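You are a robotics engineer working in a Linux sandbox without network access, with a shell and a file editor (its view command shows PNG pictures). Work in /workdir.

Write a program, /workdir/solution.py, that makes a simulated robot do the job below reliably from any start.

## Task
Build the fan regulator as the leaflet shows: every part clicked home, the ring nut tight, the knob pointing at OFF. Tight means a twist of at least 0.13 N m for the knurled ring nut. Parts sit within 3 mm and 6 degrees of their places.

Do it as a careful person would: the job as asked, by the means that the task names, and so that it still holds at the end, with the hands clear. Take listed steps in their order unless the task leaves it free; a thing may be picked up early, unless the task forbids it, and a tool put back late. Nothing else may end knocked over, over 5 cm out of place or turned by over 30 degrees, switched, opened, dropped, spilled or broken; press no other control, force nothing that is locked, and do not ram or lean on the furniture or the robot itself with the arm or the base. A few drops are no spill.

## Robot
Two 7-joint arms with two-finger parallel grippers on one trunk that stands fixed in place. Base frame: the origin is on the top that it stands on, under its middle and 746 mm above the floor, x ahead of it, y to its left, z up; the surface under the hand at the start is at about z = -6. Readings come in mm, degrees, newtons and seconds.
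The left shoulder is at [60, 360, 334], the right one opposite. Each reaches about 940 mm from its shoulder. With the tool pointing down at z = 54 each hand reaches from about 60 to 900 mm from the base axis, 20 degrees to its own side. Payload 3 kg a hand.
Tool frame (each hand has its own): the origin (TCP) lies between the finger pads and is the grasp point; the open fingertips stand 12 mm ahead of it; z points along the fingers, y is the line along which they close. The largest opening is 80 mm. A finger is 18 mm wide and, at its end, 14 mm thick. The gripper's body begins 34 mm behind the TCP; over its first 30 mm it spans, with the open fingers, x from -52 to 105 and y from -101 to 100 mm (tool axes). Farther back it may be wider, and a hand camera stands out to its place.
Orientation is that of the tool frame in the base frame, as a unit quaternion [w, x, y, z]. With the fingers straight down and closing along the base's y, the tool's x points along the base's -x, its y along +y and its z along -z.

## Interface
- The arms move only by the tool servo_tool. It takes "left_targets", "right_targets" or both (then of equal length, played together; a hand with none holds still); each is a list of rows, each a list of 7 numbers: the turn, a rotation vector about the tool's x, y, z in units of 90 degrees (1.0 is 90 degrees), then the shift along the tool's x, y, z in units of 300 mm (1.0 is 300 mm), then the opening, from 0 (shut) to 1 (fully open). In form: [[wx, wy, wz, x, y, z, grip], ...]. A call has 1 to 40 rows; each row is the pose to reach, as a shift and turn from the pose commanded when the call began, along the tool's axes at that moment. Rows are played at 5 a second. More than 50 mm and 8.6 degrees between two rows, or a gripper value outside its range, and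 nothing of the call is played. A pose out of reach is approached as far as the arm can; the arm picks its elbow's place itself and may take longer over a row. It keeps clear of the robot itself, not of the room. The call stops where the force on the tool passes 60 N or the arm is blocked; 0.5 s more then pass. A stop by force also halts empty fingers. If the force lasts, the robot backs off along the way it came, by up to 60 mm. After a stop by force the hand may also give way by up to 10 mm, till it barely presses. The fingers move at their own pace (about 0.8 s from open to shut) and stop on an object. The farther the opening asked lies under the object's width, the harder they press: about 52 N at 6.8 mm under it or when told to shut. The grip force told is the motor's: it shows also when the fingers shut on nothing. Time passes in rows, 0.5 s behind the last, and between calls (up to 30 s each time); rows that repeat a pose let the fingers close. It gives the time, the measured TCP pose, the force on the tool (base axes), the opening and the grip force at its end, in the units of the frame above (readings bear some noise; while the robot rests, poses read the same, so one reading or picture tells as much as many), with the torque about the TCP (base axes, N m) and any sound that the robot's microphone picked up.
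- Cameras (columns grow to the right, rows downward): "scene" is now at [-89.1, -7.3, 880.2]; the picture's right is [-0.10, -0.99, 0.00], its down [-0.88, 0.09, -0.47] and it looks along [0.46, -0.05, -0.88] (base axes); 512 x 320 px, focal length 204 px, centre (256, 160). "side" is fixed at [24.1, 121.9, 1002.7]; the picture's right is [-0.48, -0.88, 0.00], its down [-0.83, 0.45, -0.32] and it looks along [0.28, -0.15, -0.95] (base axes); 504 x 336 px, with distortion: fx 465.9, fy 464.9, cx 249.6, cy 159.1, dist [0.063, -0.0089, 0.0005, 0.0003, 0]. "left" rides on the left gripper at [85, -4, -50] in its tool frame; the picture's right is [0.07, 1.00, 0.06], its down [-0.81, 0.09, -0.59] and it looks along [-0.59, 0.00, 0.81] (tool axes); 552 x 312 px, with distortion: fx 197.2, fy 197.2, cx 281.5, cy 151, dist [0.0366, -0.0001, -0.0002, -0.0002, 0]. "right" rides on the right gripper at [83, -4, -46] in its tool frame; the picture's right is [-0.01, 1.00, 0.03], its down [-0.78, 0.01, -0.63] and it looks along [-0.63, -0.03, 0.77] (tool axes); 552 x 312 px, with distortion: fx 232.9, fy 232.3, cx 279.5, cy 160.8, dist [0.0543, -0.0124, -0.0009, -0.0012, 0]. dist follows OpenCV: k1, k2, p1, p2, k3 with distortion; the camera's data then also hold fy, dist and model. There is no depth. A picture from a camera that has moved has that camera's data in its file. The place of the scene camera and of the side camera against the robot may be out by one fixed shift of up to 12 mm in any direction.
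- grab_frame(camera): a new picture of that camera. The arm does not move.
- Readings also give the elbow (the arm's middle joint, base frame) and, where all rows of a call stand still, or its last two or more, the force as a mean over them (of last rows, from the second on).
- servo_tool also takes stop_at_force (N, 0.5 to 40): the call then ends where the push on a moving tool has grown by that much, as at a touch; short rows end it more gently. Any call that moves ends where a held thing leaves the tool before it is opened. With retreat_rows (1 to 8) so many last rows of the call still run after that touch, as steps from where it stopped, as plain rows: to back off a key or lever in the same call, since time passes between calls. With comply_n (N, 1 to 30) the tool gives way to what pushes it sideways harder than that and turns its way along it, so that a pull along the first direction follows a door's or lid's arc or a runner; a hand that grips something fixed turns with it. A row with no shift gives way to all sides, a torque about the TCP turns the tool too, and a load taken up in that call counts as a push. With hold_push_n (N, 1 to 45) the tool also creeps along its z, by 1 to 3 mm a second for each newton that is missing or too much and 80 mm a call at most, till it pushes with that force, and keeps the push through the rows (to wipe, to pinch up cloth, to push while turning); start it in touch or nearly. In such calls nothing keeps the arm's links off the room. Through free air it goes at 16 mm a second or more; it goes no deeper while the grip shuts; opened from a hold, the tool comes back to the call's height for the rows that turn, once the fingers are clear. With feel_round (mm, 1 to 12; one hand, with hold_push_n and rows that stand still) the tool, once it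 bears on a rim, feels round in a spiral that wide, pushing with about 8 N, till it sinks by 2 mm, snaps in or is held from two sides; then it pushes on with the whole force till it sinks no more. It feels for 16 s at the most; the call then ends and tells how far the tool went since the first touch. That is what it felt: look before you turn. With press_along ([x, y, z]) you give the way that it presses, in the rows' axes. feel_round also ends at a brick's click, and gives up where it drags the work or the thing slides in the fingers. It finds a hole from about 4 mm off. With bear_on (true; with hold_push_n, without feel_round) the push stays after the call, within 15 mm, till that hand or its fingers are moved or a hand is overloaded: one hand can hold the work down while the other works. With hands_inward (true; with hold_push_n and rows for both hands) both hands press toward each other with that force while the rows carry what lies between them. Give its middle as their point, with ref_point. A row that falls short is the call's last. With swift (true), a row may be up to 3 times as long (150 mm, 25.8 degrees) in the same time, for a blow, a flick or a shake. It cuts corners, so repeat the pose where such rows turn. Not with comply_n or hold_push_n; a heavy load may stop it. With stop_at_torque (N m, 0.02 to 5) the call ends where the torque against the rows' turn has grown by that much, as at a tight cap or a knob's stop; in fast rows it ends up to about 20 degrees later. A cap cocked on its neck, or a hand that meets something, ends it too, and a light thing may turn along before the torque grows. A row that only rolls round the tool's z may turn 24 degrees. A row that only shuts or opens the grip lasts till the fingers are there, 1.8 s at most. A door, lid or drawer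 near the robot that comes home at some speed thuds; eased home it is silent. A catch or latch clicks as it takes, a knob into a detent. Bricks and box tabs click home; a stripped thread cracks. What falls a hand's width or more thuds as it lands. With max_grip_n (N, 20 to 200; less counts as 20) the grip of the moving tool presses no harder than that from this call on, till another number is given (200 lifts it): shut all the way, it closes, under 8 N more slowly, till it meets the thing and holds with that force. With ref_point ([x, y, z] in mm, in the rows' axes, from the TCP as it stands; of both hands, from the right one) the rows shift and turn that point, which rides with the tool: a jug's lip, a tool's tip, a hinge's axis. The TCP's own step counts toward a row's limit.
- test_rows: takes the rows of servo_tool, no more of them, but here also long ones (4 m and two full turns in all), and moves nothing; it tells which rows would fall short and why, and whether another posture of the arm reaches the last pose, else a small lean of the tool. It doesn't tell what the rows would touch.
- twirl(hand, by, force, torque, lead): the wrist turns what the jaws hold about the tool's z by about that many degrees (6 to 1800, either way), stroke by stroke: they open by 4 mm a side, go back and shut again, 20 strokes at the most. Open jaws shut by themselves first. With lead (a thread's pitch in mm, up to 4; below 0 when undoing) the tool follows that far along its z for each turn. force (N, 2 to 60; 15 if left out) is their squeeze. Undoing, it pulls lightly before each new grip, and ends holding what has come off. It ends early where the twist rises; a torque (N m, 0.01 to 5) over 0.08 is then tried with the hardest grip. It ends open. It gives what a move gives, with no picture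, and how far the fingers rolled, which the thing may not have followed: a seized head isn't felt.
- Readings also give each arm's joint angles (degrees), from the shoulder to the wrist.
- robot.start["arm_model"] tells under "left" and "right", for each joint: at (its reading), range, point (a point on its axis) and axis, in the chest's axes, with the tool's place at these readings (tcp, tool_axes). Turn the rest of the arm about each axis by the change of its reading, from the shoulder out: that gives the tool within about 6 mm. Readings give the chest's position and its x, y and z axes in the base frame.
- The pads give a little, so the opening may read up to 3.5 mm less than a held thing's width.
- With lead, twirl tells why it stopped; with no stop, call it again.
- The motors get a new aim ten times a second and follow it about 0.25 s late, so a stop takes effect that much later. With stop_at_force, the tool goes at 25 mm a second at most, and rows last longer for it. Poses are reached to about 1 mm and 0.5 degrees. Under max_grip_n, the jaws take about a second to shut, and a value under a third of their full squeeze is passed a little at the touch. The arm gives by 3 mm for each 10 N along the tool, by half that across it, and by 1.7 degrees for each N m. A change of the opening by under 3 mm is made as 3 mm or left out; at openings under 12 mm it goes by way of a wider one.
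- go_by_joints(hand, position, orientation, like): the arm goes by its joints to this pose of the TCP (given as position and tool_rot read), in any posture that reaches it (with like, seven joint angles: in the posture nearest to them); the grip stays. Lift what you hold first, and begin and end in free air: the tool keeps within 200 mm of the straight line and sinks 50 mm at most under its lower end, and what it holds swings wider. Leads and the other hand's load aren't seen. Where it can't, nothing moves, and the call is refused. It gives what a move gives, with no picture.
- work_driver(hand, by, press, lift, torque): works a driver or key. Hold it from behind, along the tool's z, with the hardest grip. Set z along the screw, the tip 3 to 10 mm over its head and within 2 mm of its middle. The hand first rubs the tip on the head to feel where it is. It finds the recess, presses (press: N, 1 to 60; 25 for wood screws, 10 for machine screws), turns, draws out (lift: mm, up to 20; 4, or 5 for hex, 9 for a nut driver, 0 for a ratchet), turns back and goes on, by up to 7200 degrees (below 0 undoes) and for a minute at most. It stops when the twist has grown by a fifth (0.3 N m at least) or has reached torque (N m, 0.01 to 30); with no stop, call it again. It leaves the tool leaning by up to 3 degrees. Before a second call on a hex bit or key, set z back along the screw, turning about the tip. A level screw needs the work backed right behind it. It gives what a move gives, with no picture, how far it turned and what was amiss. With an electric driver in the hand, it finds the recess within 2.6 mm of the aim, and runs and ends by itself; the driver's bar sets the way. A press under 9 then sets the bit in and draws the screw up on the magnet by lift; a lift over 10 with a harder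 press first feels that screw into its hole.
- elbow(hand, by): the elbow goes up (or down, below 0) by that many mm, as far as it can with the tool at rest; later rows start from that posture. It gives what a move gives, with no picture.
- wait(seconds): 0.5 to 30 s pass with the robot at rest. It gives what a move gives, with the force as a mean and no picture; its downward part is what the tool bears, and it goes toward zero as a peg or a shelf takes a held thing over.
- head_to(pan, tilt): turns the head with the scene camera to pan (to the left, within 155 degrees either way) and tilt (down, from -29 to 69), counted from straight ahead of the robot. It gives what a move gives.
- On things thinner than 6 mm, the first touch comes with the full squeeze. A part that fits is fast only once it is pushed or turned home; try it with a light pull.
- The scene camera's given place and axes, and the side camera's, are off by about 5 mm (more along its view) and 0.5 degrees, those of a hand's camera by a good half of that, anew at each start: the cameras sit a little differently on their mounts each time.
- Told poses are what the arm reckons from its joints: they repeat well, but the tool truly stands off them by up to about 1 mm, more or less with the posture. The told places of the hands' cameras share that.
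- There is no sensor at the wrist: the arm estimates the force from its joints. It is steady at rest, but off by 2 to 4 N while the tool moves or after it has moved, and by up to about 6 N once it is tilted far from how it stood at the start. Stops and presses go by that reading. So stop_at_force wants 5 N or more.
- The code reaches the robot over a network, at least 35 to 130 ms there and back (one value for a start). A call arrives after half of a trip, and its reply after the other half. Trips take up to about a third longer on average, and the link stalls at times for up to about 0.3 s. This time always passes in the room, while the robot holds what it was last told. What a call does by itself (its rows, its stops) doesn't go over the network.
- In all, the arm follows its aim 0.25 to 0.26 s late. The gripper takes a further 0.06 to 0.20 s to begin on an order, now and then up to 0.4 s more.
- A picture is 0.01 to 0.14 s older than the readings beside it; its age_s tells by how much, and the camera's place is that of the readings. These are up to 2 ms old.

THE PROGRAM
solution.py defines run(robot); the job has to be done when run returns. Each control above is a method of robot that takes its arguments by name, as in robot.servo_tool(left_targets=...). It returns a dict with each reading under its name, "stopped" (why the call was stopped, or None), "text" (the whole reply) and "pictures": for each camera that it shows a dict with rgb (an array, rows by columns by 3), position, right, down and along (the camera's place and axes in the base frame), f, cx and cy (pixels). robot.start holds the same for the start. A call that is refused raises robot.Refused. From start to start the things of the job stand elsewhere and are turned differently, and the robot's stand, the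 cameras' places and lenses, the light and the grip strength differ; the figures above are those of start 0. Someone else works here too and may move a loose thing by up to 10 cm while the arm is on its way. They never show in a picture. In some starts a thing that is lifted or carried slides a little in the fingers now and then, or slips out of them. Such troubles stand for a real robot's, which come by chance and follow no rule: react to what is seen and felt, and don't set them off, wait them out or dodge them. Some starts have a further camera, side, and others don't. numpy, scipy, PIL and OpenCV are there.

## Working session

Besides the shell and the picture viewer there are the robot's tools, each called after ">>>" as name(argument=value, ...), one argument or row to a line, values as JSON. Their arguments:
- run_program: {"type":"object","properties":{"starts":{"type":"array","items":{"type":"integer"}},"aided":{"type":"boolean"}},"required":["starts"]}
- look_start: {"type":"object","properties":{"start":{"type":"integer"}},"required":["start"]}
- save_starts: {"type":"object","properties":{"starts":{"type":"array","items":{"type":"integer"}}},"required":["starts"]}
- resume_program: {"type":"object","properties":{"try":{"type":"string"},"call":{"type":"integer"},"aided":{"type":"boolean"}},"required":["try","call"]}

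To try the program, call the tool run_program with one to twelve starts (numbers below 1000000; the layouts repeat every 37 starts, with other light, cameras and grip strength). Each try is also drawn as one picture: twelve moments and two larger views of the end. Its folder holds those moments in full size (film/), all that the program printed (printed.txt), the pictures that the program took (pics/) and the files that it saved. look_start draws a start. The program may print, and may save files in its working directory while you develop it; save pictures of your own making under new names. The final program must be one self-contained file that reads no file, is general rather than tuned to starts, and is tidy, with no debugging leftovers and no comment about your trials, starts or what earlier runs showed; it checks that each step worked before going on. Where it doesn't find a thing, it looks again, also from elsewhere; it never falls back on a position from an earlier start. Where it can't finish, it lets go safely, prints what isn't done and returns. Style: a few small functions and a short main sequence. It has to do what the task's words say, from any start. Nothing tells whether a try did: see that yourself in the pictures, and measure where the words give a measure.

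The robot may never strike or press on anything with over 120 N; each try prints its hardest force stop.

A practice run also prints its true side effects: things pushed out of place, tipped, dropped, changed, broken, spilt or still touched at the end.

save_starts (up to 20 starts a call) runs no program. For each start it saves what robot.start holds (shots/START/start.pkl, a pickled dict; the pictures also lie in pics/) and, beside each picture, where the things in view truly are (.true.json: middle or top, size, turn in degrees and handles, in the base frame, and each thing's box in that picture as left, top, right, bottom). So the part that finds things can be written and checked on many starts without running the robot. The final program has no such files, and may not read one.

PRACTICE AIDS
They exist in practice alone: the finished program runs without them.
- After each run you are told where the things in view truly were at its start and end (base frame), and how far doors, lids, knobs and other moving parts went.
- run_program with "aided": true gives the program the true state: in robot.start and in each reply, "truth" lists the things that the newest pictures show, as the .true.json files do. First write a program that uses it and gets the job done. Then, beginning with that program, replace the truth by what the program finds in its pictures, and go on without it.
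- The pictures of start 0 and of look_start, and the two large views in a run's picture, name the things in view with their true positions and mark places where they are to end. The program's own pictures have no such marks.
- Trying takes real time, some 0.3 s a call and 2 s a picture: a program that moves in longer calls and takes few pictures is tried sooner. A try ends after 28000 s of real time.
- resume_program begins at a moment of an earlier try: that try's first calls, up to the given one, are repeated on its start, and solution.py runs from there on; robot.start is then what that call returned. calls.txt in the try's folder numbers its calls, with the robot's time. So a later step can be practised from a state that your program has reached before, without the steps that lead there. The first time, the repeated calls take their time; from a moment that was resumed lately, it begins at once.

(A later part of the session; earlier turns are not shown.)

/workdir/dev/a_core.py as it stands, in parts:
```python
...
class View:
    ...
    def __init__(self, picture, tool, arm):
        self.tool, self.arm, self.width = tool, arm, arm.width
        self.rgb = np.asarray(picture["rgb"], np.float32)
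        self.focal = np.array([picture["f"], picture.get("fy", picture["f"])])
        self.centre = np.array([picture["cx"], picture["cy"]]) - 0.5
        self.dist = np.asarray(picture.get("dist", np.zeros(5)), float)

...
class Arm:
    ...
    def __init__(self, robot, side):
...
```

```bash
cd /workdir/dev && cat e_see.py
```

```text
# ---------------------------------------------------------------- finding things by colour

def tones(view):
    """Per pixel: red against green, yellow against blue, and lightness, all as logarithms."""
    logs = np.log(cv2.GaussianBlur(view.rgb, (0, 0), 0.8) + 10)
    return logs @ np.array([[1, -1, 0], [0.5, 0.5, -1], [1 / 3] * 3], np.float32).T


def has_colour(tone, colour):
    hue, spread, palest, deepest, darkest, lightest = colour
    depth = np.hypot(tone[..., 0], tone[..., 1])
    return ((abs(wrap(bearing(tone.T).T - hue)) <= spread) & (depth >= palest) & (depth < deepest)
            & (tone[..., 2] > darkest) & (tone[..., 2] < lightest))


def strangeness(tone, usual):
    """How many standard deviations each pixel is from most of the usual ones."""
    middle, spread = np.median(usual, 0), np.diag([0.03, 0.05, 0.3]) ** 2
    for _ in range(3):
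        off = usual - middle
        off = off[np.sum(off @ inv(spread) * off, 1) < 9]
        spread = off.T @ off / (len(off) + 1) + np.diag([0.012, 0.018, 0.15]) ** 2
    return norm((tone - middle) @ np.linalg.cholesky(inv(spread)).astype(np.float32), axis=-1)


class Sight:
    """A view, with how much each pixel stands out from the mat or the table behind it."""

    def __init__(self, view, nest, clutter):
        self.view, self.tone, self.maps = view, tones(view), {}
        size, eye = view.rgb.shape[1::-1], view.camera[:3, 3]
        pixels = np.stack(np.meshgrid(*[np.arange(1, n, 3) for n in size]), -1)
        top, ground = (view.on_plane(pixels, nest.outer(depth * Z)[2]) for depth in (-0.2, -12))

        def region(flags):
            return cv2.resize(flags.reshape(pixels.shape[:2]).astype(np.uint8), size)

        mat, slab = nest.like(MAT).distance(top) < 0, nest.like(MAT).hides(eye, ground, 0)
        busy = np.any([thing.hides(eye, ground, 3) for thing in clutter], 0)
        hand = np.any([finger.hides(eye, ground) for finger in fingers(view.tool, view.width)], 0)
        self.seen, self.standout = 1 - region(hand), 1 - 0.3 * region(busy).astype(np.float32)
        level = np.median(self.tone[::4, ::4, 2])
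        for surface in (mat, slab & ~mat, ~slab):
            area = region(surface & ~busy & ~hand)
            usual = self.tone[area > 0]
            if len(usual) > 300:
                near = cv2.dilate(area, np.ones((7, 7))) > 0
                odd = strangeness(self.tone[near], usual[::len(usual) // 3000 + 1])
                self.standout[near] = np.clip((odd - 2.5) / 2, 0, self.standout[near])
        self.standout = cv2.dilate(cv2.erode(self.standout, np.ones((5, 5))), np.ones((3, 3)))
        self.tone[..., 2] -= level

    def evidence(self, colour, points):
        """From 1 where the picture shows a thing of this colour at a point to -1 where not; 0 out of sight."""
        if colour not in self.maps:
            votes = (2 * has_colour(self.tone, colour) * self.standout - 1) * self.seen
            self.maps[colour] = np.pad(votes[1:-1, 1:-1], 1).astype(np.float32)
        return sample(self.maps[colour], self.view.project(points))


CELL = 3.0
GROUND = np.stack(np.meshgrid(np.arange(30, 620, CELL), np.arange(-600, 680, CELL), [0]), -1)[:, :, 0]


def find_mat(views):
    """The mat, as the bluest rectangle of its size in the views, and how well its edges fit."""
    total, count = 0, 0.1
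    for view in views:
        seen = in_sight(view, GROUND.reshape(-1, 3)).reshape(GROUND.shape[:2])
        total, count = total + seen * sample(0.3 - tones(view)[..., :2].sum(-1), view.project(GROUND)), count + seen
    options = []
    for yaw in range(-120, -59, 2):
        corners = apply(turn(yaw * Z), 0.96 * MAT.corners[0][:4])[:, :2] / CELL + 125
        rectangle = cv2.fillConvexPoly(np.zeros((251, 251)), np.round(corners).astype(np.int32), 1)
        score = cv2.filter2D(cv2.blur(total / count, (11, 11)), -1, rectangle, borderType=cv2.BORDER_CONSTANT)
        options.append((score.max(), shift(GROUND.reshape(-1, 3)[score.argmax()]) @ turn(yaw * Z)))
    return fit(Thing(MAT, best(options), 0.96), views, [20, 20, 20, 0, 0, 3, 0.05], (16, 8, 4, 4, 3))


def find_leaflet(views, nest):
    """The leaflet, as the white sheet that leans behind the mat, and how well its edges fit."""
    sights, foot = [Sight(view, nest, [nest]) for view in views], np.mgrid[-210:211:4, 8:40:4, :1].T.reshape(-1, 3)
    guesses = [Thing(LEAFLET, nest.frame(x, 162, -7) @ turn(LEAFLET_LEAN * X)) for x in range(-160, 161, 4)]
    guess = best((sum(sight.evidence(WHITE, guess.outer(foot)).sum() for sight in sights), guess) for guess in guesses)
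    return fit(guess, views, [10, 10, 0, 0, 0, 4], (12, 6, 3, 2))


def likely_places(part, sights, nest):
    """Where patches of the part's colour and size show, the likeliest first."""
    places = GROUND + (nest.position[2] + part.size.min() - 4) * Z
    votes = np.array([sight.evidence(part.colours[0], places) for sight in sights])
    shown = np.maximum(votes, 0).sum(0) / (np.sum(votes != 0, 0) + 0.3)
    radius = np.sqrt(np.prod(np.sort(part.size)[1:]) / np.pi) / CELL
    score = cv2.GaussianBlur(shown, (0, 0), 0.6 * radius) - cv2.GaussianBlur(shown, (0, 0), 1.5 * radius)
    peaks = (score == cv2.dilate(score, np.ones((9, 9)))) & (score > 0.12)
    return places[peaks][np.argsort(-score[peaks])]


CUBE = np.vstack([np.roll([[side, a, b] for a in np.linspace(-5, 5, 6) / 6 for b in np.linspace(-5, 5, 6) / 6], k, 1)
                  for side in (1, -1) for k in range(3)])


def patches(part):
    """For each coloured solid of the part: its colour, points over its surface, and their areas as vectors."""
    for colour, corners, (normals, offsets) in zip(part.colours, part.shape.corners, part.shape.hulls):
        middle, half = corners.mean(0), np.ptp(corners, axis=0) / 2
        planes = normals / (offsets - normals @ middle)[:, None]
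        depths = CUBE * half @ planes.T
        reach = 1 / depths.max(1, keepdims=True)
        yield colour, middle + CUBE * half * reach, planes[depths.argmax(1)] * reach ** 3 * half.prod() / 9


def covered(part, sights, bench, turns, places):
    """Rests the part at these turns and places; tells the areas of its colour that it then covers, less all others."""
    def outer(points):
        return places[:, None] + (points - part.middle) * bench.nest.scale @ turns.transpose(0, 2, 1)

    rim = outer(np.vstack([*part.shape.corners, part.shape.edges[::len(part.shape.edges) // (50 if part.small else 150), :3]]))
    places[:, 2] += (bench.floor(rim) - rim[..., 2]).max(1)
    total = 0
    for (colour, points, areas), sight in itertools.product(patches(part), sights):
        facing = np.maximum((unit(sight.view.camera[:3, 3] - places)[:, None] @ turns)[:, 0] @ areas.T, 0)
        total += np.sum(facing * sight.evidence(colour, outer(points)), 1)
    return total


def likely_poses(part, sights, bench, place, flat, random):
    """Different poses near the place that match the part's colour best, lying flat or leaning anyhow."""
    tips = [0, 90 * X, 90 * Y][:(2 if part.round else 3) if part.small else 1]
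    turns = np.array([(turn(yaw * Z) @ turn(tip + (not flat) * random.normal(0, 25 if part.small else 5, 3)))[:3, :3]
                      for tip in tips for yaw in range(0, 360, 40)])
    seeds, places = np.arange(len(turns)), np.tile(place, (len(turns), 1))
    for stride in 0.75 ** np.arange(10):
        steps = stride * random.normal(size=(len(seeds), 9, 6)) * (np.arange(9) > 0)[:, None]
        spins = Rotation.from_rotvec(steps[..., 3:].reshape(-1, 3) * [not flat, not flat, 1] * 0.3).as_matrix()
        turns = spins @ np.repeat(turns, 9, 0)
        places = (places[:, None] + steps[..., :3] * (3 + part.size.max() / 8)).reshape(-1, 3)
        scores = covered(part, sights, bench, turns, places)
        winners = 9 * seeds + scores.reshape(-1, 9).argmax(1)
        turns, places, scores = turns[winners], places[winners], scores[winners]
    things = []
    for seed in np.argsort(-scores):
        pose = shift(places[seed])
        pose[:3, :3] = turns[seed]
        thing = Thing(part.shape, pose @ shift(-part.middle * bench.nest.scale), bench.nest.scale)
        if scores[seed] > 0.75 * scores.max() and all(other.distance(thing.corners()).max() > 2 for other in things):
            thing.score = scores[seed]  # DEBUG
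            things.append(thing)
    return things[:4]


MARK = np.array(list(itertools.product([1], np.linspace(-1, 1, 9), np.linspace(-1, 1, 15))))


def the_right_way_round(part, thing, views, others):
    """The part turned so that its marks lie where the pictures show them, or else where none can see them."""
    if not len(part.marks):
        return thing
    poses, score = thing.pose @ np.diag([thing.scale] * 3 + [1]) @ part.turns, 0
    for mark, view in itertools.product(part.marks, views):
        points = (MARK @ mark) @ poses[:, :3, :3].transpose(0, 2, 1) + poses[:, None, :3, 3]
        middles, normals = points.mean(1), unit(poses[:, :3, :3] @ np.cross(*mark[1:]))
        facing = np.sum(unit(view.camera[:3, 3] - middles) * normals, 1) * in_sight(view, middles, others)
        colours = sample(view.rgb, view.project(points)) + 10
        plain = np.median(colours, 1, keepdims=True)
        contrast = np.average(norm(colours - plain, axis=2) / norm(plain, axis=2), 1, np.exp(-4 * MARK[:, 1] ** 2))
        score += np.clip(facing - 0.2, 0, 0.4) * (contrast - 0.1)
    the_right_way_round.debug = score  # DEBUG
    pose = poses[score.argmax()]
    pose[:3, :3] /= thing.scale
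    return thing.at(pose)


def levelled(part, thing):
    """The part lying flat on its nearest face, and how far it had to tip for that."""
    axes = thing.pose[:3, 2 if part.round else 0:3].T
    tip, middle = swing(best((axis[2], axis) for axis in [*axes, *-axes]), Z), thing.outer(part.middle)
    return thing.at(shift(middle) @ turn(tip) @ shift(-middle) @ thing.pose), norm(tip)


def refined(part, thing, views, others):
    """The part fitted to its edges from a near guess, and how well it fits; lying flat counts for a little."""
    for reaches in ((4, 3, 2), (2, 2)):
        thing, quality = fit(the_right_way_round(part, thing, views, others), views, [3, 3, 1, 8, 8, 10], reaches, others)
    flat, tip = levelled(part, thing)
    flat, flat_quality = fit(flat, views, [2, 2, 1, 0, 0, 5], (3, 2, 1.5), others) if tip < 12 else (None, -1)
    return (flat, flat_quality) if flat_quality > quality - 0.06 else (thing, quality - 0.06)


def measure(part, sights, bench, place, rounds=4):
    """The part as it lies near the place, and how well it fits there."""
    sights = [sight for sight in sights if in_sight(sight.view, np.array([place]))[0]]
    views, random, options = [sight.view for sight in sights], np.random.default_rng(0), [(None, 0)]
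    for count in range(rounds * bool(sights)):
        options += [refined(part, guess, views, bench.screens(part))
                    for guess in likely_poses(part, sights, bench, place, count == 0, random)]
        if max(quality for _, quality in options) > 0.75 - 0.1 * count:
            break
    measure.debug = options  # DEBUG
    return max(options, key=lambda option: option[1])


def agreement(part, thing, sights, others=()):
    """From 1 where the pictures show the part's colour all over it to -1 where they show none of it."""
    _, points, _ = next(patches(part))
    points = thing.outer(0.8 * points + 0.2 * part.middle)
    votes = np.array([sight.evidence(part.colours[0], points) * in_sight(sight.view, points, others) for sight in sights])
    return votes.sum() / max(np.count_nonzero(votes), len(points) / 2)


def search(part, sights, bench, refused=()):
    """The likeliest of the things that look like the part in the pictures, or None."""
    options, others = [(0.1, None)], [thing for other, thing in bench.loose.items() if other is not part] + bench.built()
    places = [place for place in likely_places(part, sights, bench.nest)
              if all(thing.distance(place) > 1 for thing in others) and all(norm(place - bad) > 20 for bad in refused)]
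    for place in places[:5]:
        thing, quality = measure(part, sights, bench, place, rounds=2)
        if thing:
            options.append((quality * agreement(part, thing, sights, bench.screens(part)), thing))
    search.debug = options  # DEBUG
    return best(options)
```

```bash
cd /workdir/dev && cat f_plan.py g_bench.py
```

```text
# ---------------------------------------------------------------- planning grasps

TILT_RANGE = (-25, 50)
HOVER = 30.0
Grasp = collections.namedtuple("Grasp", "cost arm pose opening tilt stance across")
Move = collections.namedtuple("Move", "grasp target final")
PAD = np.array(list(itertools.product(np.arange(-8.5, 9), [0], np.arange(-5.5, 12))))
PAD_SHIFTS = np.array(list(itertools.product(np.arange(-16, 16.1, 0.4), [0], np.arange(-30, 4, 0.4))))


def closing_lines(part, thing):
    """The roughly level lines along which the jaws can close on the part."""
    x, y, z = thing.pose[:3, :3].T
    lines = [x, y, z]
    if part.round:
        level = unit(np.cross(z, Z)) if abs(z[2]) < 0.97 else x
        lines = [apply(turn(angle * z), level) for angle in range(0, 180, 15)] + [z]
    return [sign * line for line in lines for sign in (1, -1) if abs(line[2]) < 0.6]


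def grasp_on(part, thing, hand, up, free):
    """The hand's pose with the pads as central as the fingertips allow, both here and where the part is set down."""
    corners, middle = thing.outer(part.shape.corners[0]), thing.outer(part.middle)
    places = middle + (PAD_SHIFTS - 3 * Z) @ hand[:3, :3].T
    allowed = np.ones(len(places), bool)
    for normal, margin in [(Z, free[0]), (up, free[1])]:
        reach = abs(normal @ hand[:3, :3]) @ [9, 0, 12]
        allowed &= places @ normal - reach >= (corners @ normal).min() + margin
    pose = placed(hand, places[np.argmin(norm(PAD_SHIFTS, axis=1) + 1e3 * ~allowed)])
    pad = apply(pose, PAD + (np.ptp(corners @ hand[:3, 1]) / 2 - 0.7) * Y)
    return pose, np.sum(thing.distance(pad) < 0) * allowed.any()


def grasps(arm, part, thing):
    """Ways to hold the part, each with the tilt of the hand that sets it down and how it then stands.

    The stance is 1 for upright, 0 for on a side and -1 for upside down.
    """
    axes = thing.pose[:3, :3].T
    for closing, tilt in itertools.product(closing_lines(part, thing), (0, 15, -15, 32, *TILT_RANGE)):
        level = hand_pose([0, 0, 0], bearing(closing) - 90)
        hand = turn(swing(level[:3, 1], closing)) @ level @ turn(tilt * Y)
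        width, height = np.ptp(thing.outer(part.shape.corners[0]) @ np.c_[closing, Z], axis=0)
        across = abs(closing @ axes[2]) < 0.5
        first = axes[2] if across else unit(Z - closing[2] * closing) if part.round else axes[0]
        for quarter in range(4):
            face = apply(turn(90 * quarter * closing), first)
            wanted = bearing([-face @ hand[:3, 2], face @ hand[:3, 0]])
            reached, stance = np.clip(wanted, *TILT_RANGE), round(face @ axes[2])
            if width < 72 and abs(wanted - reached) < 16 and (stance > axes[2, 2] + 0.1 or face[2] > 0.7):
                up = hand[:3, :3] @ turn(-reached * Y)[:3, :3] @ -Z
                for rise, room in itertools.product({0, 3, 6, max(height - 7, 0)}, (16, 8)):
                    seating = stance == 1 and face[2] > 0.99
                    free = (min(0.8, part.free) + rise, part.free if seating else 0.8)
                    pose, area = grasp_on(part, thing, hand, up, free)
                    if area >= 25:
                        cost = abs(tilt) / 60 + 20 / area + rise / 10 + 4 / room + abs(closing[2]) - 4 * stance
                        yield Grasp(cost, arm, pose, min(width + room, 80), reached, stance, across)


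def is_clear(arm, pose, opening, obstacles, margin=2.5):
    """Whether the hand fits at the pose; the fingertips may come closer to things than the rest of it."""
    points = hand_points(arm, pose, opening)
    tips = apply(inv(pose), points)[:, 2] > 0
    return clearance(points[tips], obstacles, 1) > 0.2 and clearance(points[~tips], obstacles, 2 * margin) > margin


def can_reach(arm, pose, opening, obstacles):
    return (is_clear(arm, pose, opening, obstacles)
            and max(arm.strain(pose), arm.strain(shift(HOVER * Z) @ pose)) < np.inf)


def seats(bench, part, thing, grasp):
    """Where the part goes in the regulator if this grasp can put it there, and the cost of that."""
    held = inv(grasp.pose) @ thing.pose
    squarely = abs(held[1, 1]) > 0.99 or part.round or part is DIAL
    if thing.pose[2, 2] > 0.99 and squarely and abs(grasp.tilt) < (40 if part in (BOARD, DIAL) else 6):
        seat = grasp.arm.nest.frame(part.seat)
        if part is NUT:
            seat = placed(hand_pose([0, 0, 0], bearing(seat[:3, 3] - grasp.arm.shoulder)) @ held, seat[:3, 3])
        pose = seat @ inv(held)
        others = bench.obstacles(without=part, assembly=False)
        if can_reach(grasp.arm, pose, grasp.opening, others):
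            yield grasp.arm.strain(shift(HOVER * Z) @ pose) - 3, Move(grasp, seat, True)


def stages(bench, part, arm):
    """Free, flat places, with a yaw at which the hand can tilt both ways there: the easiest first."""
    others = bench.obstacles(without=part)
    room = norm(part.shape.high - part.shape.low) / 2 + 22
    ring = np.c_[np.vstack([circle(2 * room), circle(room)]), np.full(48, 4)]
    for spot, yaw in arm.stages:
        spot = np.r_[spot, bench.floor(spot)]
        poses = [hand_pose(spot + 16 * Z, yaw, tilt) for tilt in TILT_RANGE]
        if (np.ptp([bench.floor(point) for point in spot + 0.8 * ring[:24:3]]) < 1
                and clearance(spot + ring, others, 4) > 3
                and all(is_clear(arm, pose, 50, others) for pose in poses)):
            yield spot, yaw


def easy_stages(arm):
    """Places and yaws between the arms, by how easily the arm tilts the hand there."""
    options = []
    for x, y, yaw in itertools.product(range(200, 441, 40), range(-200, 201, 40), range(0, 360, 30)):
        cost = abs(y) / 400 + abs(x - 300) / 400
        for tilt in TILT_RANGE:
            cost += arm.strain(hand_pose([x, y, 30], yaw, tilt)) if cost < 1.5 else 0
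        options.append((cost, (x, y), yaw))
    return [option[1:] for option in sorted(options) if option[0] < 1.5]


def set_downs(bench, part, thing, grasp, places):
    """Where this grasp can set the part down so that the next one is easier."""
    held = inv(grasp.pose) @ thing.pose
    for (spot, yaw), twist in itertools.product(places, [0] if grasp.across else [90, -90]):
        there = thing.at(hand_pose(spot, yaw + twist, grasp.tilt) @ held)
        middle = there.corners().mean(0)
        target = shift(spot - [middle[0], middle[1], there.corners()[:, 2].min()]) @ there.pose
        if can_reach(grasp.arm, target @ inv(held), grasp.opening, bench.obstacles(without=part)):
            yield grasp.arm.strain(target @ inv(held)), Move(grasp, target, False)
            return


def moves(bench, part, thing):
    """Ways to bring the part a step nearer to its seat, the best first."""
    options = []
    for arm in bench.arms:
        places = list(itertools.islice(stages(bench, part, arm), 5))
        obstacles, taken = bench.obstacles(without=part) + [thing], set()
        for grasp in sorted(grasps(arm, part, thing), key=lambda grasp: grasp.cost):
            kind = grasp.pose[:3, :3].tobytes(), grasp.stance
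            if kind not in taken and can_reach(arm, grasp.pose, grasp.opening, obstacles):
                taken.add(kind)
                strain = arm.strain(shift(HOVER * Z) @ grasp.pose) + 0.5 * (arm is not bench.active)
                options += [(grasp.cost + strain + cost, move) for cost, move in
                            [*seats(bench, part, thing, grasp), *set_downs(bench, part, thing, grasp, places)]]
    log("   options", len(options), [round(float(o[0]), 2) for o in sorted(options, key=lambda option: option[0])[:4]])  # DEBUG
    return [move for _, move in sorted(options, key=lambda option: option[0])]


# ---------------------------------------------------------------- the bench

class Bench:
    """What is known of the things on the table. One arm works at a time, by its own measure of the nest."""

    def __init__(self, robot):
        self.arms = [Arm(robot, "right"), Arm(robot, "left")]
        self.active, self.leaflet, self.stand = self.arms[0], None, Thing(STAND, np.eye(4))
        self.nests, self.loose, self.fitted, self.unknown = {}, {}, [], []

    @property
    def nest(self):
        return self.nests[self.active]

    def seated(self, part):
        return Thing(part.shape, self.nest.frame(part.seat), self.nest.scale)

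    def built(self):
        return [self.nest] + [self.seated(part) for part in self.fitted]

    def screens(self, part=None):
        """The things that may hide a part."""
        return [self.nest.like(MAT), *self.built(), *(thing for other, thing in self.loose.items() if other is not part)]

    def surroundings(self):
        return [self.nest.like(TABLE), self.nest.like(RESTS), self.stand, self.leaflet.like(LEAFLET_ROOM), *self.unknown]

    def obstacles(self, without=None):
        return self.surroundings() + self.screens(without)

    def floor(self, points):
        """The height of the table, the mat or what is built on it, under each point."""
        heights = height_map(tuple(self.fitted))
        cells = np.clip(np.round(self.nest.inner(points)[..., :2] + 400).astype(int), 0, 799)
        return self.nest.position[2] + self.nest.scale * heights[cells[..., 1], cells[..., 0]]

    def ceiling(self, point):
        """The height above which the hand and its load pass over everything near the point."""
        near = self.built() if norm(self.nest.inner(point)[:2]) < 65 else []
        return max(thing.corners()[:, 2].max() for thing in [self.nest.like(HEADROOM), *near]) + 11

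    def above(self, arm, pose):
        return shift((self.ceiling(pose[:3, 3]) - swept_points(arm, pose)[:, 2].min()) * Z) @ pose

    def airspace(self):
        return [self.nest.like(HEADROOM), *self.obstacles()] if self.leaflet else []

    def use(self, arm):
        if arm is not self.active:
            park(self.active, self.airspace())
        self.active = arm

    def go(self, arm, pose, onward=()):
        self.use(arm)
        return travel(arm, pose, self.airspace(), onward)

    def sights(self, views):
        return [Sight(view, self.nests[view.arm], [self.leaflet, self.stand, *self.built()]) for view in views]


@functools.lru_cache(maxsize=1)
def height_map(fitted):
    """Heights over the nest's frame, a cell to the millimetre."""
    solids = [MAT.corners[0] * [0.997, 0.992, 1], *RESTS.corners, *NEST.corners]
    solids += [part.shape.corners[0] + part.seat for part in fitted]
    heights = np.full((800, 800), -12.0)
    for corners in sorted(solids, key=lambda corners: corners[-1, 2]):
        cv2.fillConvexPoly(heights, np.round(corners[:len(corners) // 2, :2] + 400).astype(np.int32), corners[-1, 2])
    return heights


def survey(bench, attempt=0):
    """Pictures of the whole table from both hands; each attempt takes them from other places."""
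    views, offset = [], np.array([(0, 0, 0), (25, 60, 25), (10, -60, 50)][attempt % 3])
    for arm in sorted(bench.arms, key=lambda arm: arm is not bench.active):
        arm.opening = 80
        for x, y, tilt in [(225, 370, 31), (390, 370, 20), (390, 120, 20), (225, 120, 31)]:
            if bench.go(arm, hand_pose(offset + [x, 40 + y * arm.sign, 290], 0, tilt) @ shift(-arm.mount[:3, 3])):
                views.append(arm.look())
    return views


def calibrate(bench, arm, views):
    """Measures the nest, the kit's scale and how the arm's camera truly sits on its hand."""
    bench.use(arm)
    nest, views = bench.nest, [view for view in views if view.arm is arm]
    for side in (1, -1):
        for yaw in (60, -90):
            heading = bearing(nest.position - arm.shoulder) + side * arm.sign * yaw
            if bench.go(arm, hand_pose(nest.position, heading, 35) @ shift(-88 * Z)):
                views.append(arm.look())
        views += look_around(bench, arm, nest.outer(12 * Z), 4)
        arm.mount = arm.told_mount
        found, quality = fit(nest, views, [5, 5, 5, 0, 0, 2, 0.03, 5, 3, 5, 0.4, 0.4, 0.4], (16, 8, 5, 3, 2, 1.5, 1.5))
        log("calibrated", arm.side, len(views), "q%.2f" % quality, found.position, round(found.scale, 3), arm.mount[:3, 3] - arm.told_mount[:3, 3], TRUTH and brief(TRUTH.get("regulator base")))  # DEBUG
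        if quality > 0.42:
            bench.nests[arm] = found
            return
    raise Failed("the regulator's base was not found")


def find_bench(bench):
    """Finds the mat, the leaflet and the nest; gives the pictures of the table."""
    for attempt in range(3):
        views = survey(bench, attempt)
        mat, mat_quality = find_mat(views)
        leaflet, leaflet_quality = find_leaflet(views, mat.like(NEST))
        log("mat q%.2f" % mat_quality, mat.position, "leaflet q%.2f" % leaflet_quality, leaflet.outer([0, 193, 0]), TRUTH and brief(TRUTH.get("fan regulator leaflet")))  # DEBUG
        if min(mat_quality, leaflet_quality) > 0.2:
            bench.nests, bench.leaflet = dict.fromkeys(bench.arms, mat.like(NEST)), leaflet
            for arm in sorted(bench.arms, key=lambda arm: arm is not bench.active):
                calibrate(bench, arm, views)
            bench.leaflet, _ = find_leaflet(views, bench.nest)
            return views
    raise Failed("the kit's mat and leaflet were not found")


def take_stock(bench, views, refused=()):
    """Notes roughly where each loose part lies, the large ones first so that they aren't taken for small ones."""
    sights, bench.loose, bench.unknown = bench.sights(views), {}, []
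    for part in sorted(PARTS, key=lambda part: -part.size.prod()):
        thing = part not in bench.fitted and search(part, sights, bench, [place for p, place in refused if p is part])
        if thing:
            bench.loose[part] = thing
        if part not in bench.fitted: log(" stock", part.name, [round(float(o[0]), 2) for o in search.debug[1:]], versus(part, thing))  # DEBUG
```

```bash
cd /workdir/dev && cat util.py dbg.py c11.py data.py tru.py mk.sh smoke.py
```

```text
import pickle,glob,types,numpy as np,cv2
np.set_printoptions(suppress=True,linewidth=200,precision=2)
from mont import mont,load
def views_of(S,View,told=True):
    arms={}
    out=[]
    for s in S:
        a=arms.setdefault(s['side'],types.SimpleNamespace(side=s['side'],mount=s['told'],told_mount=s['told'],width=80))
        if not told: a.mount=s['mount']
        a.width=s['width']; v=View(s['pic'],s['tool'],a); v.tag=s['tag']; v.truth=s.get('truth'); out.append(v)
    return out,arms
def rect(v,T,w,h,res):
    xs,ys=np.meshgrid(np.arange(-w/2,w/2,res),np.arange(h/2,-h/2,-res))
    P=np.stack([xs,ys,0*xs],-1)@T[:3,:3].T+T[:3,3]
    uv=v.project(P).astype(np.float32)
    return np.clip(cv2.remap(v.rgb,uv[...,0],uv[...,1],cv2.INTER_CUBIC),0,255).astype(np.uint8)
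def grid(im,w,h,res,step=10):
    im=im.copy()
    for x in np.arange(-(w//2//step)*step,w/2,step):
        for y in np.arange(-(h//2//step)*step,h/2,step):
            cv2.drawMarker(im,(int(round((x+w/2)/res)),int(round((h/2-y)/res))),(255,0,255) if x or y else (255,255,0),cv2.MARKER_CROSS,5)
    return im
def gam(x,g=0.6): return (255*(np.clip(x,0,255)/255.)**g).astype(np.uint8)
def overlay(M,v,thing,half=60,scale=4,others=(),g=0.7,hh=None):
    hh=hh or half
    e,o=thing.shape.seen_edges(thing.inner(v.camera[:3,3])); P=thing.outer(e[:,:3]); ok=M.in_sight(v,P,others)
    c=v.project(thing.outer((thing.shape.low+thing.shape.high)/2)); c=np.round(c)-[half,hh]
    A=np.array([[scale,0,-c[0]*scale],[0,scale,-c[1]*scale]],float)
    im=gam(cv2.warpAffine(v.rgb,A,(int(2*half*scale),int(2*hh*scale)),flags=cv2.INTER_CUBIC),g)
    for p in (v.project(P[ok])-c)*scale: cv2.circle(im,(int(round(p[0])),int(round(p[1]))),1 if scale>3 else 0,(255,0,255),-1)
    return im[::-1,::-1].copy()
def module(*files):
    m=types.ModuleType('m'); src=''.join(open('/workdir/dev/'+f).read() for f in files); open('/tmp/mod.py','w').write(src); exec(compile(src,'/tmp/mod.py','exec'),m.__dict__); return m


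import pickle,time,traceback,os
np.set_printoptions(suppress=True,linewidth=200,precision=2)
LOG=[]; TAG=['']; TRUTH={}
_logf=open('log.txt','w')
def log(*a): print(*a,file=_logf,flush=True)
def _look(arm):
    r=arm.robot.grab_frame(camera=arm.side); p=dict(r['pictures'][arm.side])
    v=View(p,camera_pose(p)@inv(arm.told_mount),arm); v.index=len(LOG); v.truth=r.get('truth')
    TRUTH.update({t['name']:t for t in v.truth or []})
    LOG.append(dict(tag=TAG[0],side=arm.side,pic=p,tool=v.tool,width=arm.width,told=arm.told_mount,mount=arm.mount,truth=r.get('truth'),q=arm.joints,t=arm.reply['t']))
    return v
Arm.look=_look
def dump(): pickle.dump(LOG,open('shots.pkl','wb'))
TNAME={'cover':'regulator cover','ring nut':'knurled ring nut','knob':'regulator knob'}
def tru(part): return TRUTH.get(TNAME.get(part.name,part.name))
def brief(t): return t and [t[k] for k in ('centre','yaw','tilt','foot_top_z')]
class Spy:
    def __init__(s,robot): s._r=robot; s.start=robot.start; s.Refused=robot.Refused; s.n=0; s.f=open('spy.txt','w')
    def __getattr__(s,name):
        def call(**kw):
            s.n+=1; r=getattr(s._r,name)(**kw)
            side=kw.get('hand') or ('left' if 'left_targets' in kw else 'right')
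            if name not in ('grab_frame','test_rows'):
                extra={k:v for k,v in r.items() if not k.startswith(('left','right','chest','head')) and k not in ('text','pictures','truth','t','stopped')}
                print(s.n,'t%.0f'%r['t'],name,side[0],{k:(len(v) if 'targets' in k else v) for k,v in kw.items() if k!='hand'},*[r[side+k] for k in ('_position','_contact_force','_moment','_width','_grip_force')],np.round(r[side+'_joint angles']).astype(int).tolist(),r['stopped'] or '',extra or '',file=s.f,flush=True)
            return r
        return call
def run(robot):
    TRUTH.update({t['name']:t for t in robot.start.get('truth') or []}); t0=time.time()
    try: run2(Spy(robot))
    except Exception: log(traceback.format_exc()); print('EXC')
    finally: dump(); log('real %.0f cpu %.0f pics %d'%(time.time()-t0,time.process_time(),len(LOG)))
from data import *
import time,sys,types
M=module('a_core.py','b_fit.py','c_kit.py','d_move.py','e_see.py','f_plan.py','g_bench.py')
ALL=RUNS+['006_start3','006_start7','006_start13','006_start17']
def bench(r):
    V,arms,N=get(M,r,told=True); B=M.Bench(types.SimpleNamespace(start=TR.start(int(r.split('start')[1])%37)))
    for k,(m,P,s) in pickle.load(open(f'/tmp/cal_{r}.pkl','rb')).items(): arms[k].mount=m; B.nests[arms[k]]=M.Thing(M.NEST,P,s); B.active=arms[k]
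    l=V[0].T['fan regulator leaflet']; B.leaflet=M.Thing(M.LEAFLET,M.shift(*l['centre'][:2],l['foot_top_z'][0])@M.turn(l['yaw']*M.Z)@M.shift(0,-96.4,4.7)@M.turn(60*M.X))
    return V,B
if __name__=='__main__':
  for r in ALL[int(sys.argv[1])::2]:
    V,B=bench(r); vs=[v for v in V if v.tag=='survey']; out=[]; t=time.time()
    L,q=M.find_leaflet(vs,B.nest); out.append('leaf %.2f %.0f'%(q,np.linalg.norm(L.position-B.leaflet.position)))
    def versus(p,th):
        sc=sorted([o[0] for o in M.search.debug[1:]]+[0,0])[::-1]; T=vs[-1].T[TN.get(p.name,p.name)]
        e=np.linalg.norm(th.outer(p.shape.high[2]/2*M.Z)-T['centre']) if th else 999
        out.append('%s %.0f/%.0f%s'%(p.name[:3],sc[0]*100,sc[1]*100,' ERR%.0f'%e if e>3 else ''))
    M.versus=versus; M.log=lambda *a:0
    M.take_stock(B,vs); print(r[9:],*out,'%.0fs'%(time.time()-t),flush=True)
from util import *
import tru as TR, os
RUNS=[f'017_start{s}' for s in (37,35,40,15,19,36,12,22,30,27,8,23)]
TN={'cover':'regulator cover','ring nut':'knurled ring nut','knob':'regulator knob'}
def get(M,run,told=False):
    S=load(run); V,arms=views_of(S,M.View,told=told); n=int(run.split('start')[1]); T=dict(TR.truth(n))
    first={}
    for v in V:
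        for t in v.truth or []: first.setdefault(t['name'],t)
    T.update(first)
    for v in V: T={**T,**{t['name']:t for t in v.truth or []}}; v.T=T
    b=T['regulator base']; N=M.Thing(M.NEST,M.shift(*b['centre'][:2],b['foot_top_z'][0])@M.turn(b['yaw']*M.Z),b['size'][0]/128-0.005)
    return V,arms,N
import json,glob,pickle,numpy as np
def truth(s):
    out={}
    for f in sorted(glob.glob(f'/workdir/shots/{s}/pics/*.true.json')):
        for t in json.load(open(f))['things']:
            k=t['name']
            if 'plug' in k: k=k+str(t['centre'])
            out[k]=t
    return out
def start(s): return pickle.load(open(f'/workdir/shots/{s}/start.pkl','rb'))
#!/bin/bash
cd /workdir/dev; cat "$@" > /workdir/solution.py
"""kinematic stand-in for the robot, to catch coding errors"""
import sys,os,copy
sys.path.insert(0,'/workdir/dev')
from util import *
import tru as TR
from scipy.spatial.transform import Rotation as Ro
K=module('a_core.py')
class Fake:
    class Refused(Exception): pass
    def __init__(s,n):
        s.start=TR.start(n); s.start['truth']=list(TR.truth(n).values()); s.r=dict(s.start)
        s.a={k:K.Arm(s,k) for k in ('left','right')}
    def set(s,side,P,w=None):
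        s.a[side].pose=P; x,y,z,ww=Ro.from_matrix(P[:3,:3]).as_quat(); s.r=dict(s.r)
        s.r[side+'_position']=P[:3,3].round(2).tolist(); s.r[side+'_tool_rot']=[ww,x,y,z]; q=s.a[side].posture(P)
        if q is not None: s.r[side+'_joint angles']=q.tolist()
        if w is not None: s.r[side+'_width']=w
        return s.r
    def servo_tool(s,**kw):
        side='left' if 'left_targets' in kw else 'right'; rows=np.array(kw[side+'_targets']); P0=s.a[side].pose; last=P0
        assert 1<=len(rows)<=40
        for r in rows:
            P=P0@K.shift(r[3:6]*300)@K.turn(r[:3]*90); d=np.linalg.inv(last)@P; last=P
            assert np.linalg.norm(d[:3,3])<50 and np.linalg.norm(K.rotvec_of(d))<8.6,(d,)
        s.r['t']+=len(rows)*.2+.5
        return s.set(side,P,rows[-1,6]*80)
    def test_rows(s,**kw): return dict(text='every row is in reach')
    def grab_frame(s,camera):
        p=dict(s.start['pictures'][camera]); C=s.a[camera].pose@s.a[camera].mount
        p.update(position=C[:3,3],right=C[:3,0],down=C[:3,1],along=C[:3,2]); return dict(pictures={camera:p},truth=s.start['truth'])
    def __getattr__(s,n): return lambda **kw: s.r
if __name__=='__main__':
    n=int(sys.argv[1]); os.makedirs(f'/tmp/smoke_start{n}',exist_ok=True); os.chdir(f'/tmp/smoke_start{n}')
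    m={}; exec(compile(open('/workdir/solution.py').read(),'/workdir/solution.py','exec'),m); m['fit']=lambda th,*a,**k:(th,0.9); m['run'](Fake(n)); os.system('tail -n %s log.txt'%(sys.argv[2:] or [8])[0])
```

```bash
cd /workdir/dev && cat old/e7.py; ls old; cat lg.sh mont.py v2.py
```

```text
class Bench:
    def __init__(self, robot):
        self.arms=[Arm(robot,'left'),Arm(robot,'right')]; self.active=None; self.loose={}; self.fitted=[]
    def obstacles(self, without=None, assembly=True):
        built=[self.nest]+[Thing(p.shape,self.nest.frame(p.seat),self.nest.scale) for p in self.fitted]
        return self.fixtures+[t for p,t in self.loose.items() if p is not without]+built*assembly
    def floor(self, point):
        x,y,_=self.nest.inner([point[0],point[1],0])
        return self.nest.position[2]-12*self.nest.scale*(abs(x)>350 or abs(y+10)>125)
    def use(self, arm):
        if self.active not in (None,arm): park(self.active,self.obstacles())
        self.active=arm
def truth_thing(p,s):
    t=tru(p); P=shift(t['centre'])@turn(t['yaw']*Z)
    if t['tilt']>45: P=P@turn(90*Y)
    return Thing(p.shape,P@shift(0,0,-(p.shape.high[2])*s/2),s)
def save(robot,B):
    d=dict(mount=[a.mount for a in B.arms],nest=[(a.nest.pose,a.nest.scale) for a in B.arms],T=TRUTH,fitted=[p.name for p in B.fitted],active=B.arms.index(B.active),opening=[a.opening for a in B.arms],load=[a.load and a.load.pose for a in B.arms])
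    pickle.dump(d,open(f'state{robot.n}.pkl','wb')); log('STATE',robot.n)
def setup(robot):
    import sys; sys.path.insert(0,'/workdir/dev'); import tru as TR; n=int(os.getcwd().split('start')[-1])
    now=robot.start; st=None
    if 'arm_model' not in now or now['t']>1:
        run,call=open('/workdir/dev/resume.txt').read().split(); st=pickle.load(open(f'/workdir/runs/{run}/state{call}.pkl','rb')); robot.start=TR.start(n); robot.n=int(call); TRUTH.update(st['T'])
    T=TRUTH; T.update({**TR.truth(n),**T})
    B=Bench(robot)
    b=T['regulator base']; s=b['size'][0]/128
    N=shift(*b['centre'][:2],b['foot_top_z'][0])@turn(b['yaw']*Z); l=T['fan regulator leaflet']
    fixt=lambda N,s:[Thing(x,N,s) for x in (TABLE,MAT,RESTS)]+[Thing(STAND,np.eye(4)),Thing(LEAFLET_ROOM,shift(*l['centre'][:2],l['foot_top_z'][0])@turn(l['yaw']*Z)@shift(0,-96,0)@turn(LEAFLET_LEAN*X))]
    B.nest=Thing(NEST,N,s); B.fixtures=fixt(N,s); B.loose={p:truth_thing(p,s) for p in PARTS}
    for i,a in enumerate(B.arms):
        a.stages=easy_stages(a)
        if st:
            a.note(now); a.mount=st['mount'][i]; a.nest=Thing(NEST,*st['nest'][i]); a.opening=st['opening'][i]; a.load_pose=st['load'][i]
        else: a.move(raised(a.pose,350)); park(a,[])
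    if st:
        B.active=B.arms[st['active']]; B.fitted=[p for p in PARTS if p.name in st['fitted']]
        for p in B.fitted: del B.loose[p]
    else:
      for a in B.arms[::-1]:
        TAG[0]='nest'; vs=[]; B.use(a); obs=B.obstacles()
        for yaw,tilt,at in ((0,0,(-60,0,220)),(60,35,(0,0,75)),(-90,35,(0,0,75))):
            if travel(a,hand_pose(N[:3,3],bearing(N[:3,3]-a.shoulder)+a.sign*yaw,tilt)@shift(-np.array(at)),obs): vs.append(a.look())
        vs+=look_around(a,N[:3,3]+8*Z,135,obs,(-120,-40,40,120))
        a.nest,q=fit(Thing(NEST,N,s),vs,[5,5,5,0,0,2,.03,5,3,5,.4,.4,.4],(16,8,5,3,2,1.5,1.5))
        log(a.side,len(vs),q,a.nest.position,rotvec_of(a.nest.pose),a.nest.scale,s,a.mount[:3,3]-a.told_mount[:3,3])
    B.nest=B.arms[0].nest; B.fixtures=fixt(B.nest.pose,B.nest.scale)
    return B
def settle(a,goal):
    for _ in range(4):
        if a.is_at(goal,0.7,0.5): break
        a.move(goal)
def locate(B,p):
    s=B.nest.scale; th=truth_thing(p,s); c=th.outer(p.middle)
    a=min(B.arms,key=lambda a:0.1*(a is not B.active)+norm(c-a.shoulder)/2000); B.use(a); a.opening=80
    vs=look_around(a,c,110 if p.size[0]<40 else 135,B.obstacles(),(-50,50))
    th=truth_thing(p,s)
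    th,q=fit(th,vs,[2,2,2,0,0,0 if p is NUT else 3],(3,2,1.5,1.5)); log(' locate',a.side,len(vs),'q%.2f'%q,th.outer(p.shape.high[2]/2*Z),brief(tru(p)),round(th.corners()[:,2].min()-B.floor(c),2))
    if p not in (BOARD,DIAL): th=th.at(shift((B.floor(c)-th.corners()[:,2].min())*Z)@th.pose)
    B.loose[p]=th; return th
def pick(B,p,th,mv):
    g=mv.grasp; a=g.arm; B.use(a); a.opening=g.opening
    if not travel(a,shift(HOVER*Z)@g.pose,B.obstacles(),[g.pose]): return False
    a.look(); a.move(g.pose,10); settle(a,g.pose); a.set_opening(0)
    held=inv(a.pose)@th.pose; held=shift(-Thing(p.shape,held,th.scale).outer(p.middle)[1]*Y)@held
    a.load=th.at(held); log(' picked',a.side,'tilt %.0f'%angle_between(a.pose[:3,2],-Z),round(g.tilt),g.stance,mv.final,a.width,round(g.opening,1),a.force); del B.loose[p]
    a.move(shift(HOVER*Z)@a.pose,15); v=a.look(); tool,v.tool=v.tool,np.eye(4)
    for sl in ([.5,.1,.5,.3,1,.3],):
        h,q=fit(a.load,[v],sl,(3,2,1.5,1.5)); log('   in hand q%.2f'%q,h.position-a.load.position,rotvec_of(h.pose@inv(held)))
    a.load=h; return True
def release(a):
    a.set_opening(a.width+9); a.load=None; a.move(shift(45*Z)@a.pose,15)
def insert(robot,B,p,mv):
    a=mv.grasp.arm; goal=mv.target@inv(a.load.pose); lead={COVER:62,DIAL:32,NUT:28,KNOB:18}.get(p,12)
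    log(travel(a,shift((lead+15)*Z)@goal,B.obstacles()))
    if p is not BOARD:
        host=BOARD if COVER not in B.fitted else COVER
        v=a.look(); h0=Thing(host.shape,a.nest.frame(host.seat),a.nest.scale); h,q=fit(h0,[v],[2,2,0,0,0,1],(6,3,2,1.5,1.5),[a.load.at(a.pose@a.load.pose)]+[Thing(f.shape,a.nest.frame(f.seat),a.nest.scale) for f in B.fitted if f.seat[2]>host.seat[2]])
        log('  host q%.2f'%q,h.position-h0.position,rotvec_of(h.pose@inv(h0.pose))); mv=mv._replace(target=h.pose@inv(h0.pose)@mv.target); goal=mv.target@inv(a.load.pose)
    a.move(shift(lead*Z)@goal,10); settle(a,shift(lead*Z)@goal); a.look(); save(robot,B)
    off=lambda:(inv(mv.target)@a.pose@a.load.pose)[:3,3]
    a.move(shift(-8*Z)@goal,2.5,stop_at_force=6); a.look(); log('  touch',off(),a.force,a.reply.get('heard'),brief(tru(p)))
    if p is NUT:
        for i in range(4):
            a.note(robot.twirl(hand=a.side,by=1800,force=30,torque=0.2,lead=1.0)); log([l for l in a.reply['text'].split('\n') if not l.startswith(('left','right','chest','head'))],off()); a.look(); log(brief(tru(p)))
            if a.reply['stopped']: break
    else:
        if off()[2]>2.8:
            a.play([a.pose]*5,hold_push_n=10,feel_round=3); a.look(); log('  feel',off(),a.force,[l for l in a.reply['text'].split('\n') if not l.startswith(('left','right','chest','head'))],brief(tru(p)))
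        tr=[]
        while a.force[2]<44 and not a.reply.get('heard') and off()[2]>-12:
            a.move(shift(-2.5*Z)@a.pose,1.5); tr.append('%.1f/%.0f'%(off()[2],a.force[2]))
        log('   push',*tr,off(),a.reply.get('heard') or '')
        for _ in range(4):
            if a.force[2]>7: a.move(shift(0.3*(a.force[2]-3)*Z)@a.pose,2); a.reply.get('heard') and log('   relax',a.reply.get('heard'))
    release(a); a.look(); log('  after',brief(tru(p)),brief(TRUTH['regulator base'])); B.fitted.append(p)
def run2(robot):
    B=setup(robot)
    for p in PARTS:
        TAG[0]=p.name; log(p.name)
        if p is SMALL: continue
        for attempt in range(4):
            if p in B.fitted: break
            save(robot,B); th=locate(B,p)
            for mv in moves(B,p,th)[:5]:
                if pick(B,p,th,mv): break
            else: raise Failed('no move')
            a=mv.grasp.arm
            if mv.final: insert(robot,B,p,mv); continue
            goal=mv.target@inv(a.load.pose)
            log(travel(a,shift(HOVER*Z)@goal,B.obstacles(),[goal])); a.move(goal,8); log('  set down',a.position-goal[:3,3],a.force,a.joints)
            release(a); a.look(); log('  now',brief(tru(p)),mv.target[:3,3])
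    park(B.active,B.obstacles())
a_core.py
b_fit.py
c_kit.py
d_move.py
e1.py
e2.py
e3.py
e4.py
e5.py
e6.py
e7.py
e8.py
e9.py
e_see.py
f_plan.py
t1.py
t10.py
t11.py
t12.py
t2.py
t3.py
t4.py
t5.py
t6.py
t7.py
t8.py
t9.py
#!/bin/bash
cat /workdir/runs/$1*/log.txt | grep -v -E "^True|options" | sed 's/\.0\([],]\)/\1/g; s/  */ /g; s/; the commanded pose[a-z ]*//; s/\[ /[/g' | cut -c1-${2:-260}
import pickle,numpy as np,cv2,sys
def load(run): 
    import glob
    return pickle.load(open(glob.glob(f'/workdir/runs/{run}*/shots.pkl')[0],'rb'))
def mont(ims,cols,fn='m.png',scale=1,flip=False):
    ims=[cv2.resize(i[::-1,::-1] if flip else i,None,fx=scale,fy=scale,interpolation=cv2.INTER_CUBIC) for i in ims]
    h=max(i.shape[0] for i in ims); w=max(i.shape[1] for i in ims)
    ims=[np.pad(i,((0,h-i.shape[0]),(0,w-i.shape[1]),(0,0))) for i in ims]
    while len(ims)%cols: ims.append(ims[0]*0)
    cv2.imwrite('/workdir/dev/'+fn,np.vstack([np.hstack(ims[i:i+cols]) for i in range(0,len(ims),cols)])[...,::-1])
from util import *
import sys
S=load(sys.argv[1]); tags=sys.argv[2].split(',')
ims=[gam(s['pic']['rgb'],0.75) for i,s in enumerate(S) if s['tag'] in tags or str(i) in tags]
print([i for i,s in enumerate(S) if s['tag'] in tags or str(i) in tags])
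mont(ims,int(sys.argv[3]),flip=True,scale=float(sys.argv[4]))
```

```bash
cd /workdir/dev && python - <<'E'
s=open('util.py').read()
s=s.replace("def views_of","class A:\n    def __init__(s,**k): s.__dict__.update(k)\ndef views_of").replace("types.SimpleNamespace(side","A(side")
open('util.py','w').write(s)
E
export OMP_NUM_THREADS=1; python c11.py 0 >/tmp/o0 2>&1 & python c11.py 1 >/tmp/o1 2>&1; wait; cat /tmp/o0 /tmp/o1
```

```text
37 leaf 0.20 2 cov 61/8 cir 56/0 kno 65/29 rot 61/0 dia 63/0 lar 68/36 cer 71/19 rin 83/83 med 70/0 ter 75/48 sma 64/0 14s
40 leaf 0.80 1 cov 59/5 cir 51/0 kno 53/5 rot 57/8 dia 73/0 lar 70/21 cer 78/16 rin 83/73 ERR247 med 24/0 ERR10 ter 52/51 sma 47/0 17s
19 leaf 0.23 1 cov 12/11 ERR167 cir 50/0 kno 7/7 ERR999 rot 50/24 dia 70/0 lar 35/9 cer 71/15 rin 86/54 med 47/0 ter 62/32 sma 74/6 20s
12 leaf 0.77 1 cov 75/28 cir 59/0 kno 60/29 rot 55/25 dia 78/0 lar 55/27 cer 68/58 rin 95/88 med 54/36 ter 75/46 sma 69/0 18s
30 leaf 0.50 3 cov 46/9 cir 48/0 kno 19/16 rot 38/15 dia 44/0 lar 51/28 cer 57/20 rin 84/83 ERR892 med 43/0 ERR5 ter 48/45 ERR475 sma 21/0 18s
8 leaf 0.47 6 cov 64/8 cir 61/0 kno 32/24 ERR737 rot 55/0 dia 55/0 lar 55/19 cer 65/61 rin 83/56 ERR859 med 60/38 ter 83/29 sma 63/0 16s
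3 leaf 0.69 2 cov 67/17 cir 49/0 ERR4 kno 61/8 rot 43/0 dia 49/0 lar 46/17 cer 76/28 rin 80/79 ERR245 med 45/0 ter 75/14 sma 22/0 16s
13 leaf 0.64 1 cov 59/13 cir 48/0 kno 64/11 rot 60/5 dia 64/0 lar 68/41 cer 74/20 rin 77/68 ERR922 med 25/0 ERR4 ter 65/38 sma 40/0 17s
35 leaf 0.24 2 cov 54/5 cir 23/0 kno 64/48 rot 40/9 dia 50/0 lar 22/19 ERR844 cer 69/14 rin 67/30 med 51/4 ter 70/23 sma 46/0 17s
15 leaf 0.67 0 cov 54/7 cir 59/0 kno 72/60 ERR818 rot 65/15 dia 31/0 lar 70/45 cer 77/56 rin 75/75 ERR140 med 43/35 ter 63/18 sma 65/40 16s
36 leaf 0.21 6 cov 60/6 cir 37/0 ERR4 kno 43/12 rot 55/19 dia 48/9 lar 75/27 cer 56/23 rin 82/80 ERR835 med 52/0 ter 60/44 sma 54/8 18s
22 leaf 0.74 2 cov 72/9 cir 32/0 ERR7 kno 41/23 ERR4 rot 65/29 dia 56/0 lar 65/29 cer 67/37 rin 70/62 ERR271 med 32/18 ter 62/43 sma 51/7 19s
27 leaf 0.52 4 cov 61/6 cir 52/0 kno 60/54 rot 62/12 dia 52/0 lar 55/19 cer 71/10 rin 76/64 ERR772 med 63/0 ter 67/41 sma 62/0 18s
23 leaf 0.15 6 cov 53/7 cir 49/0 kno 32/7 rot 36/13 dia 61/0 lar 32/30 cer 61/23 rin 71/59 med 40/0 ter 70/31 sma 51/0 19s
7 leaf 0.68 1 cov 50/38 cir 49/0 kno 59/4 rot 57/26 dia 19/0 lar 63/26 cer 68/7 rin 73/68 ERR813 med 42/0 ter 67/64 sma 60/0 20s
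17 leaf 0.92 1 cov 70/12 cir 53/0 kno 60/17 rot 46/20 dia 58/0 lar 81/37 cer 72/11 rin 67/52 ERR216 med 6/0 ERR999 ter 65/48 sma 25/22 ERR360 19s
```

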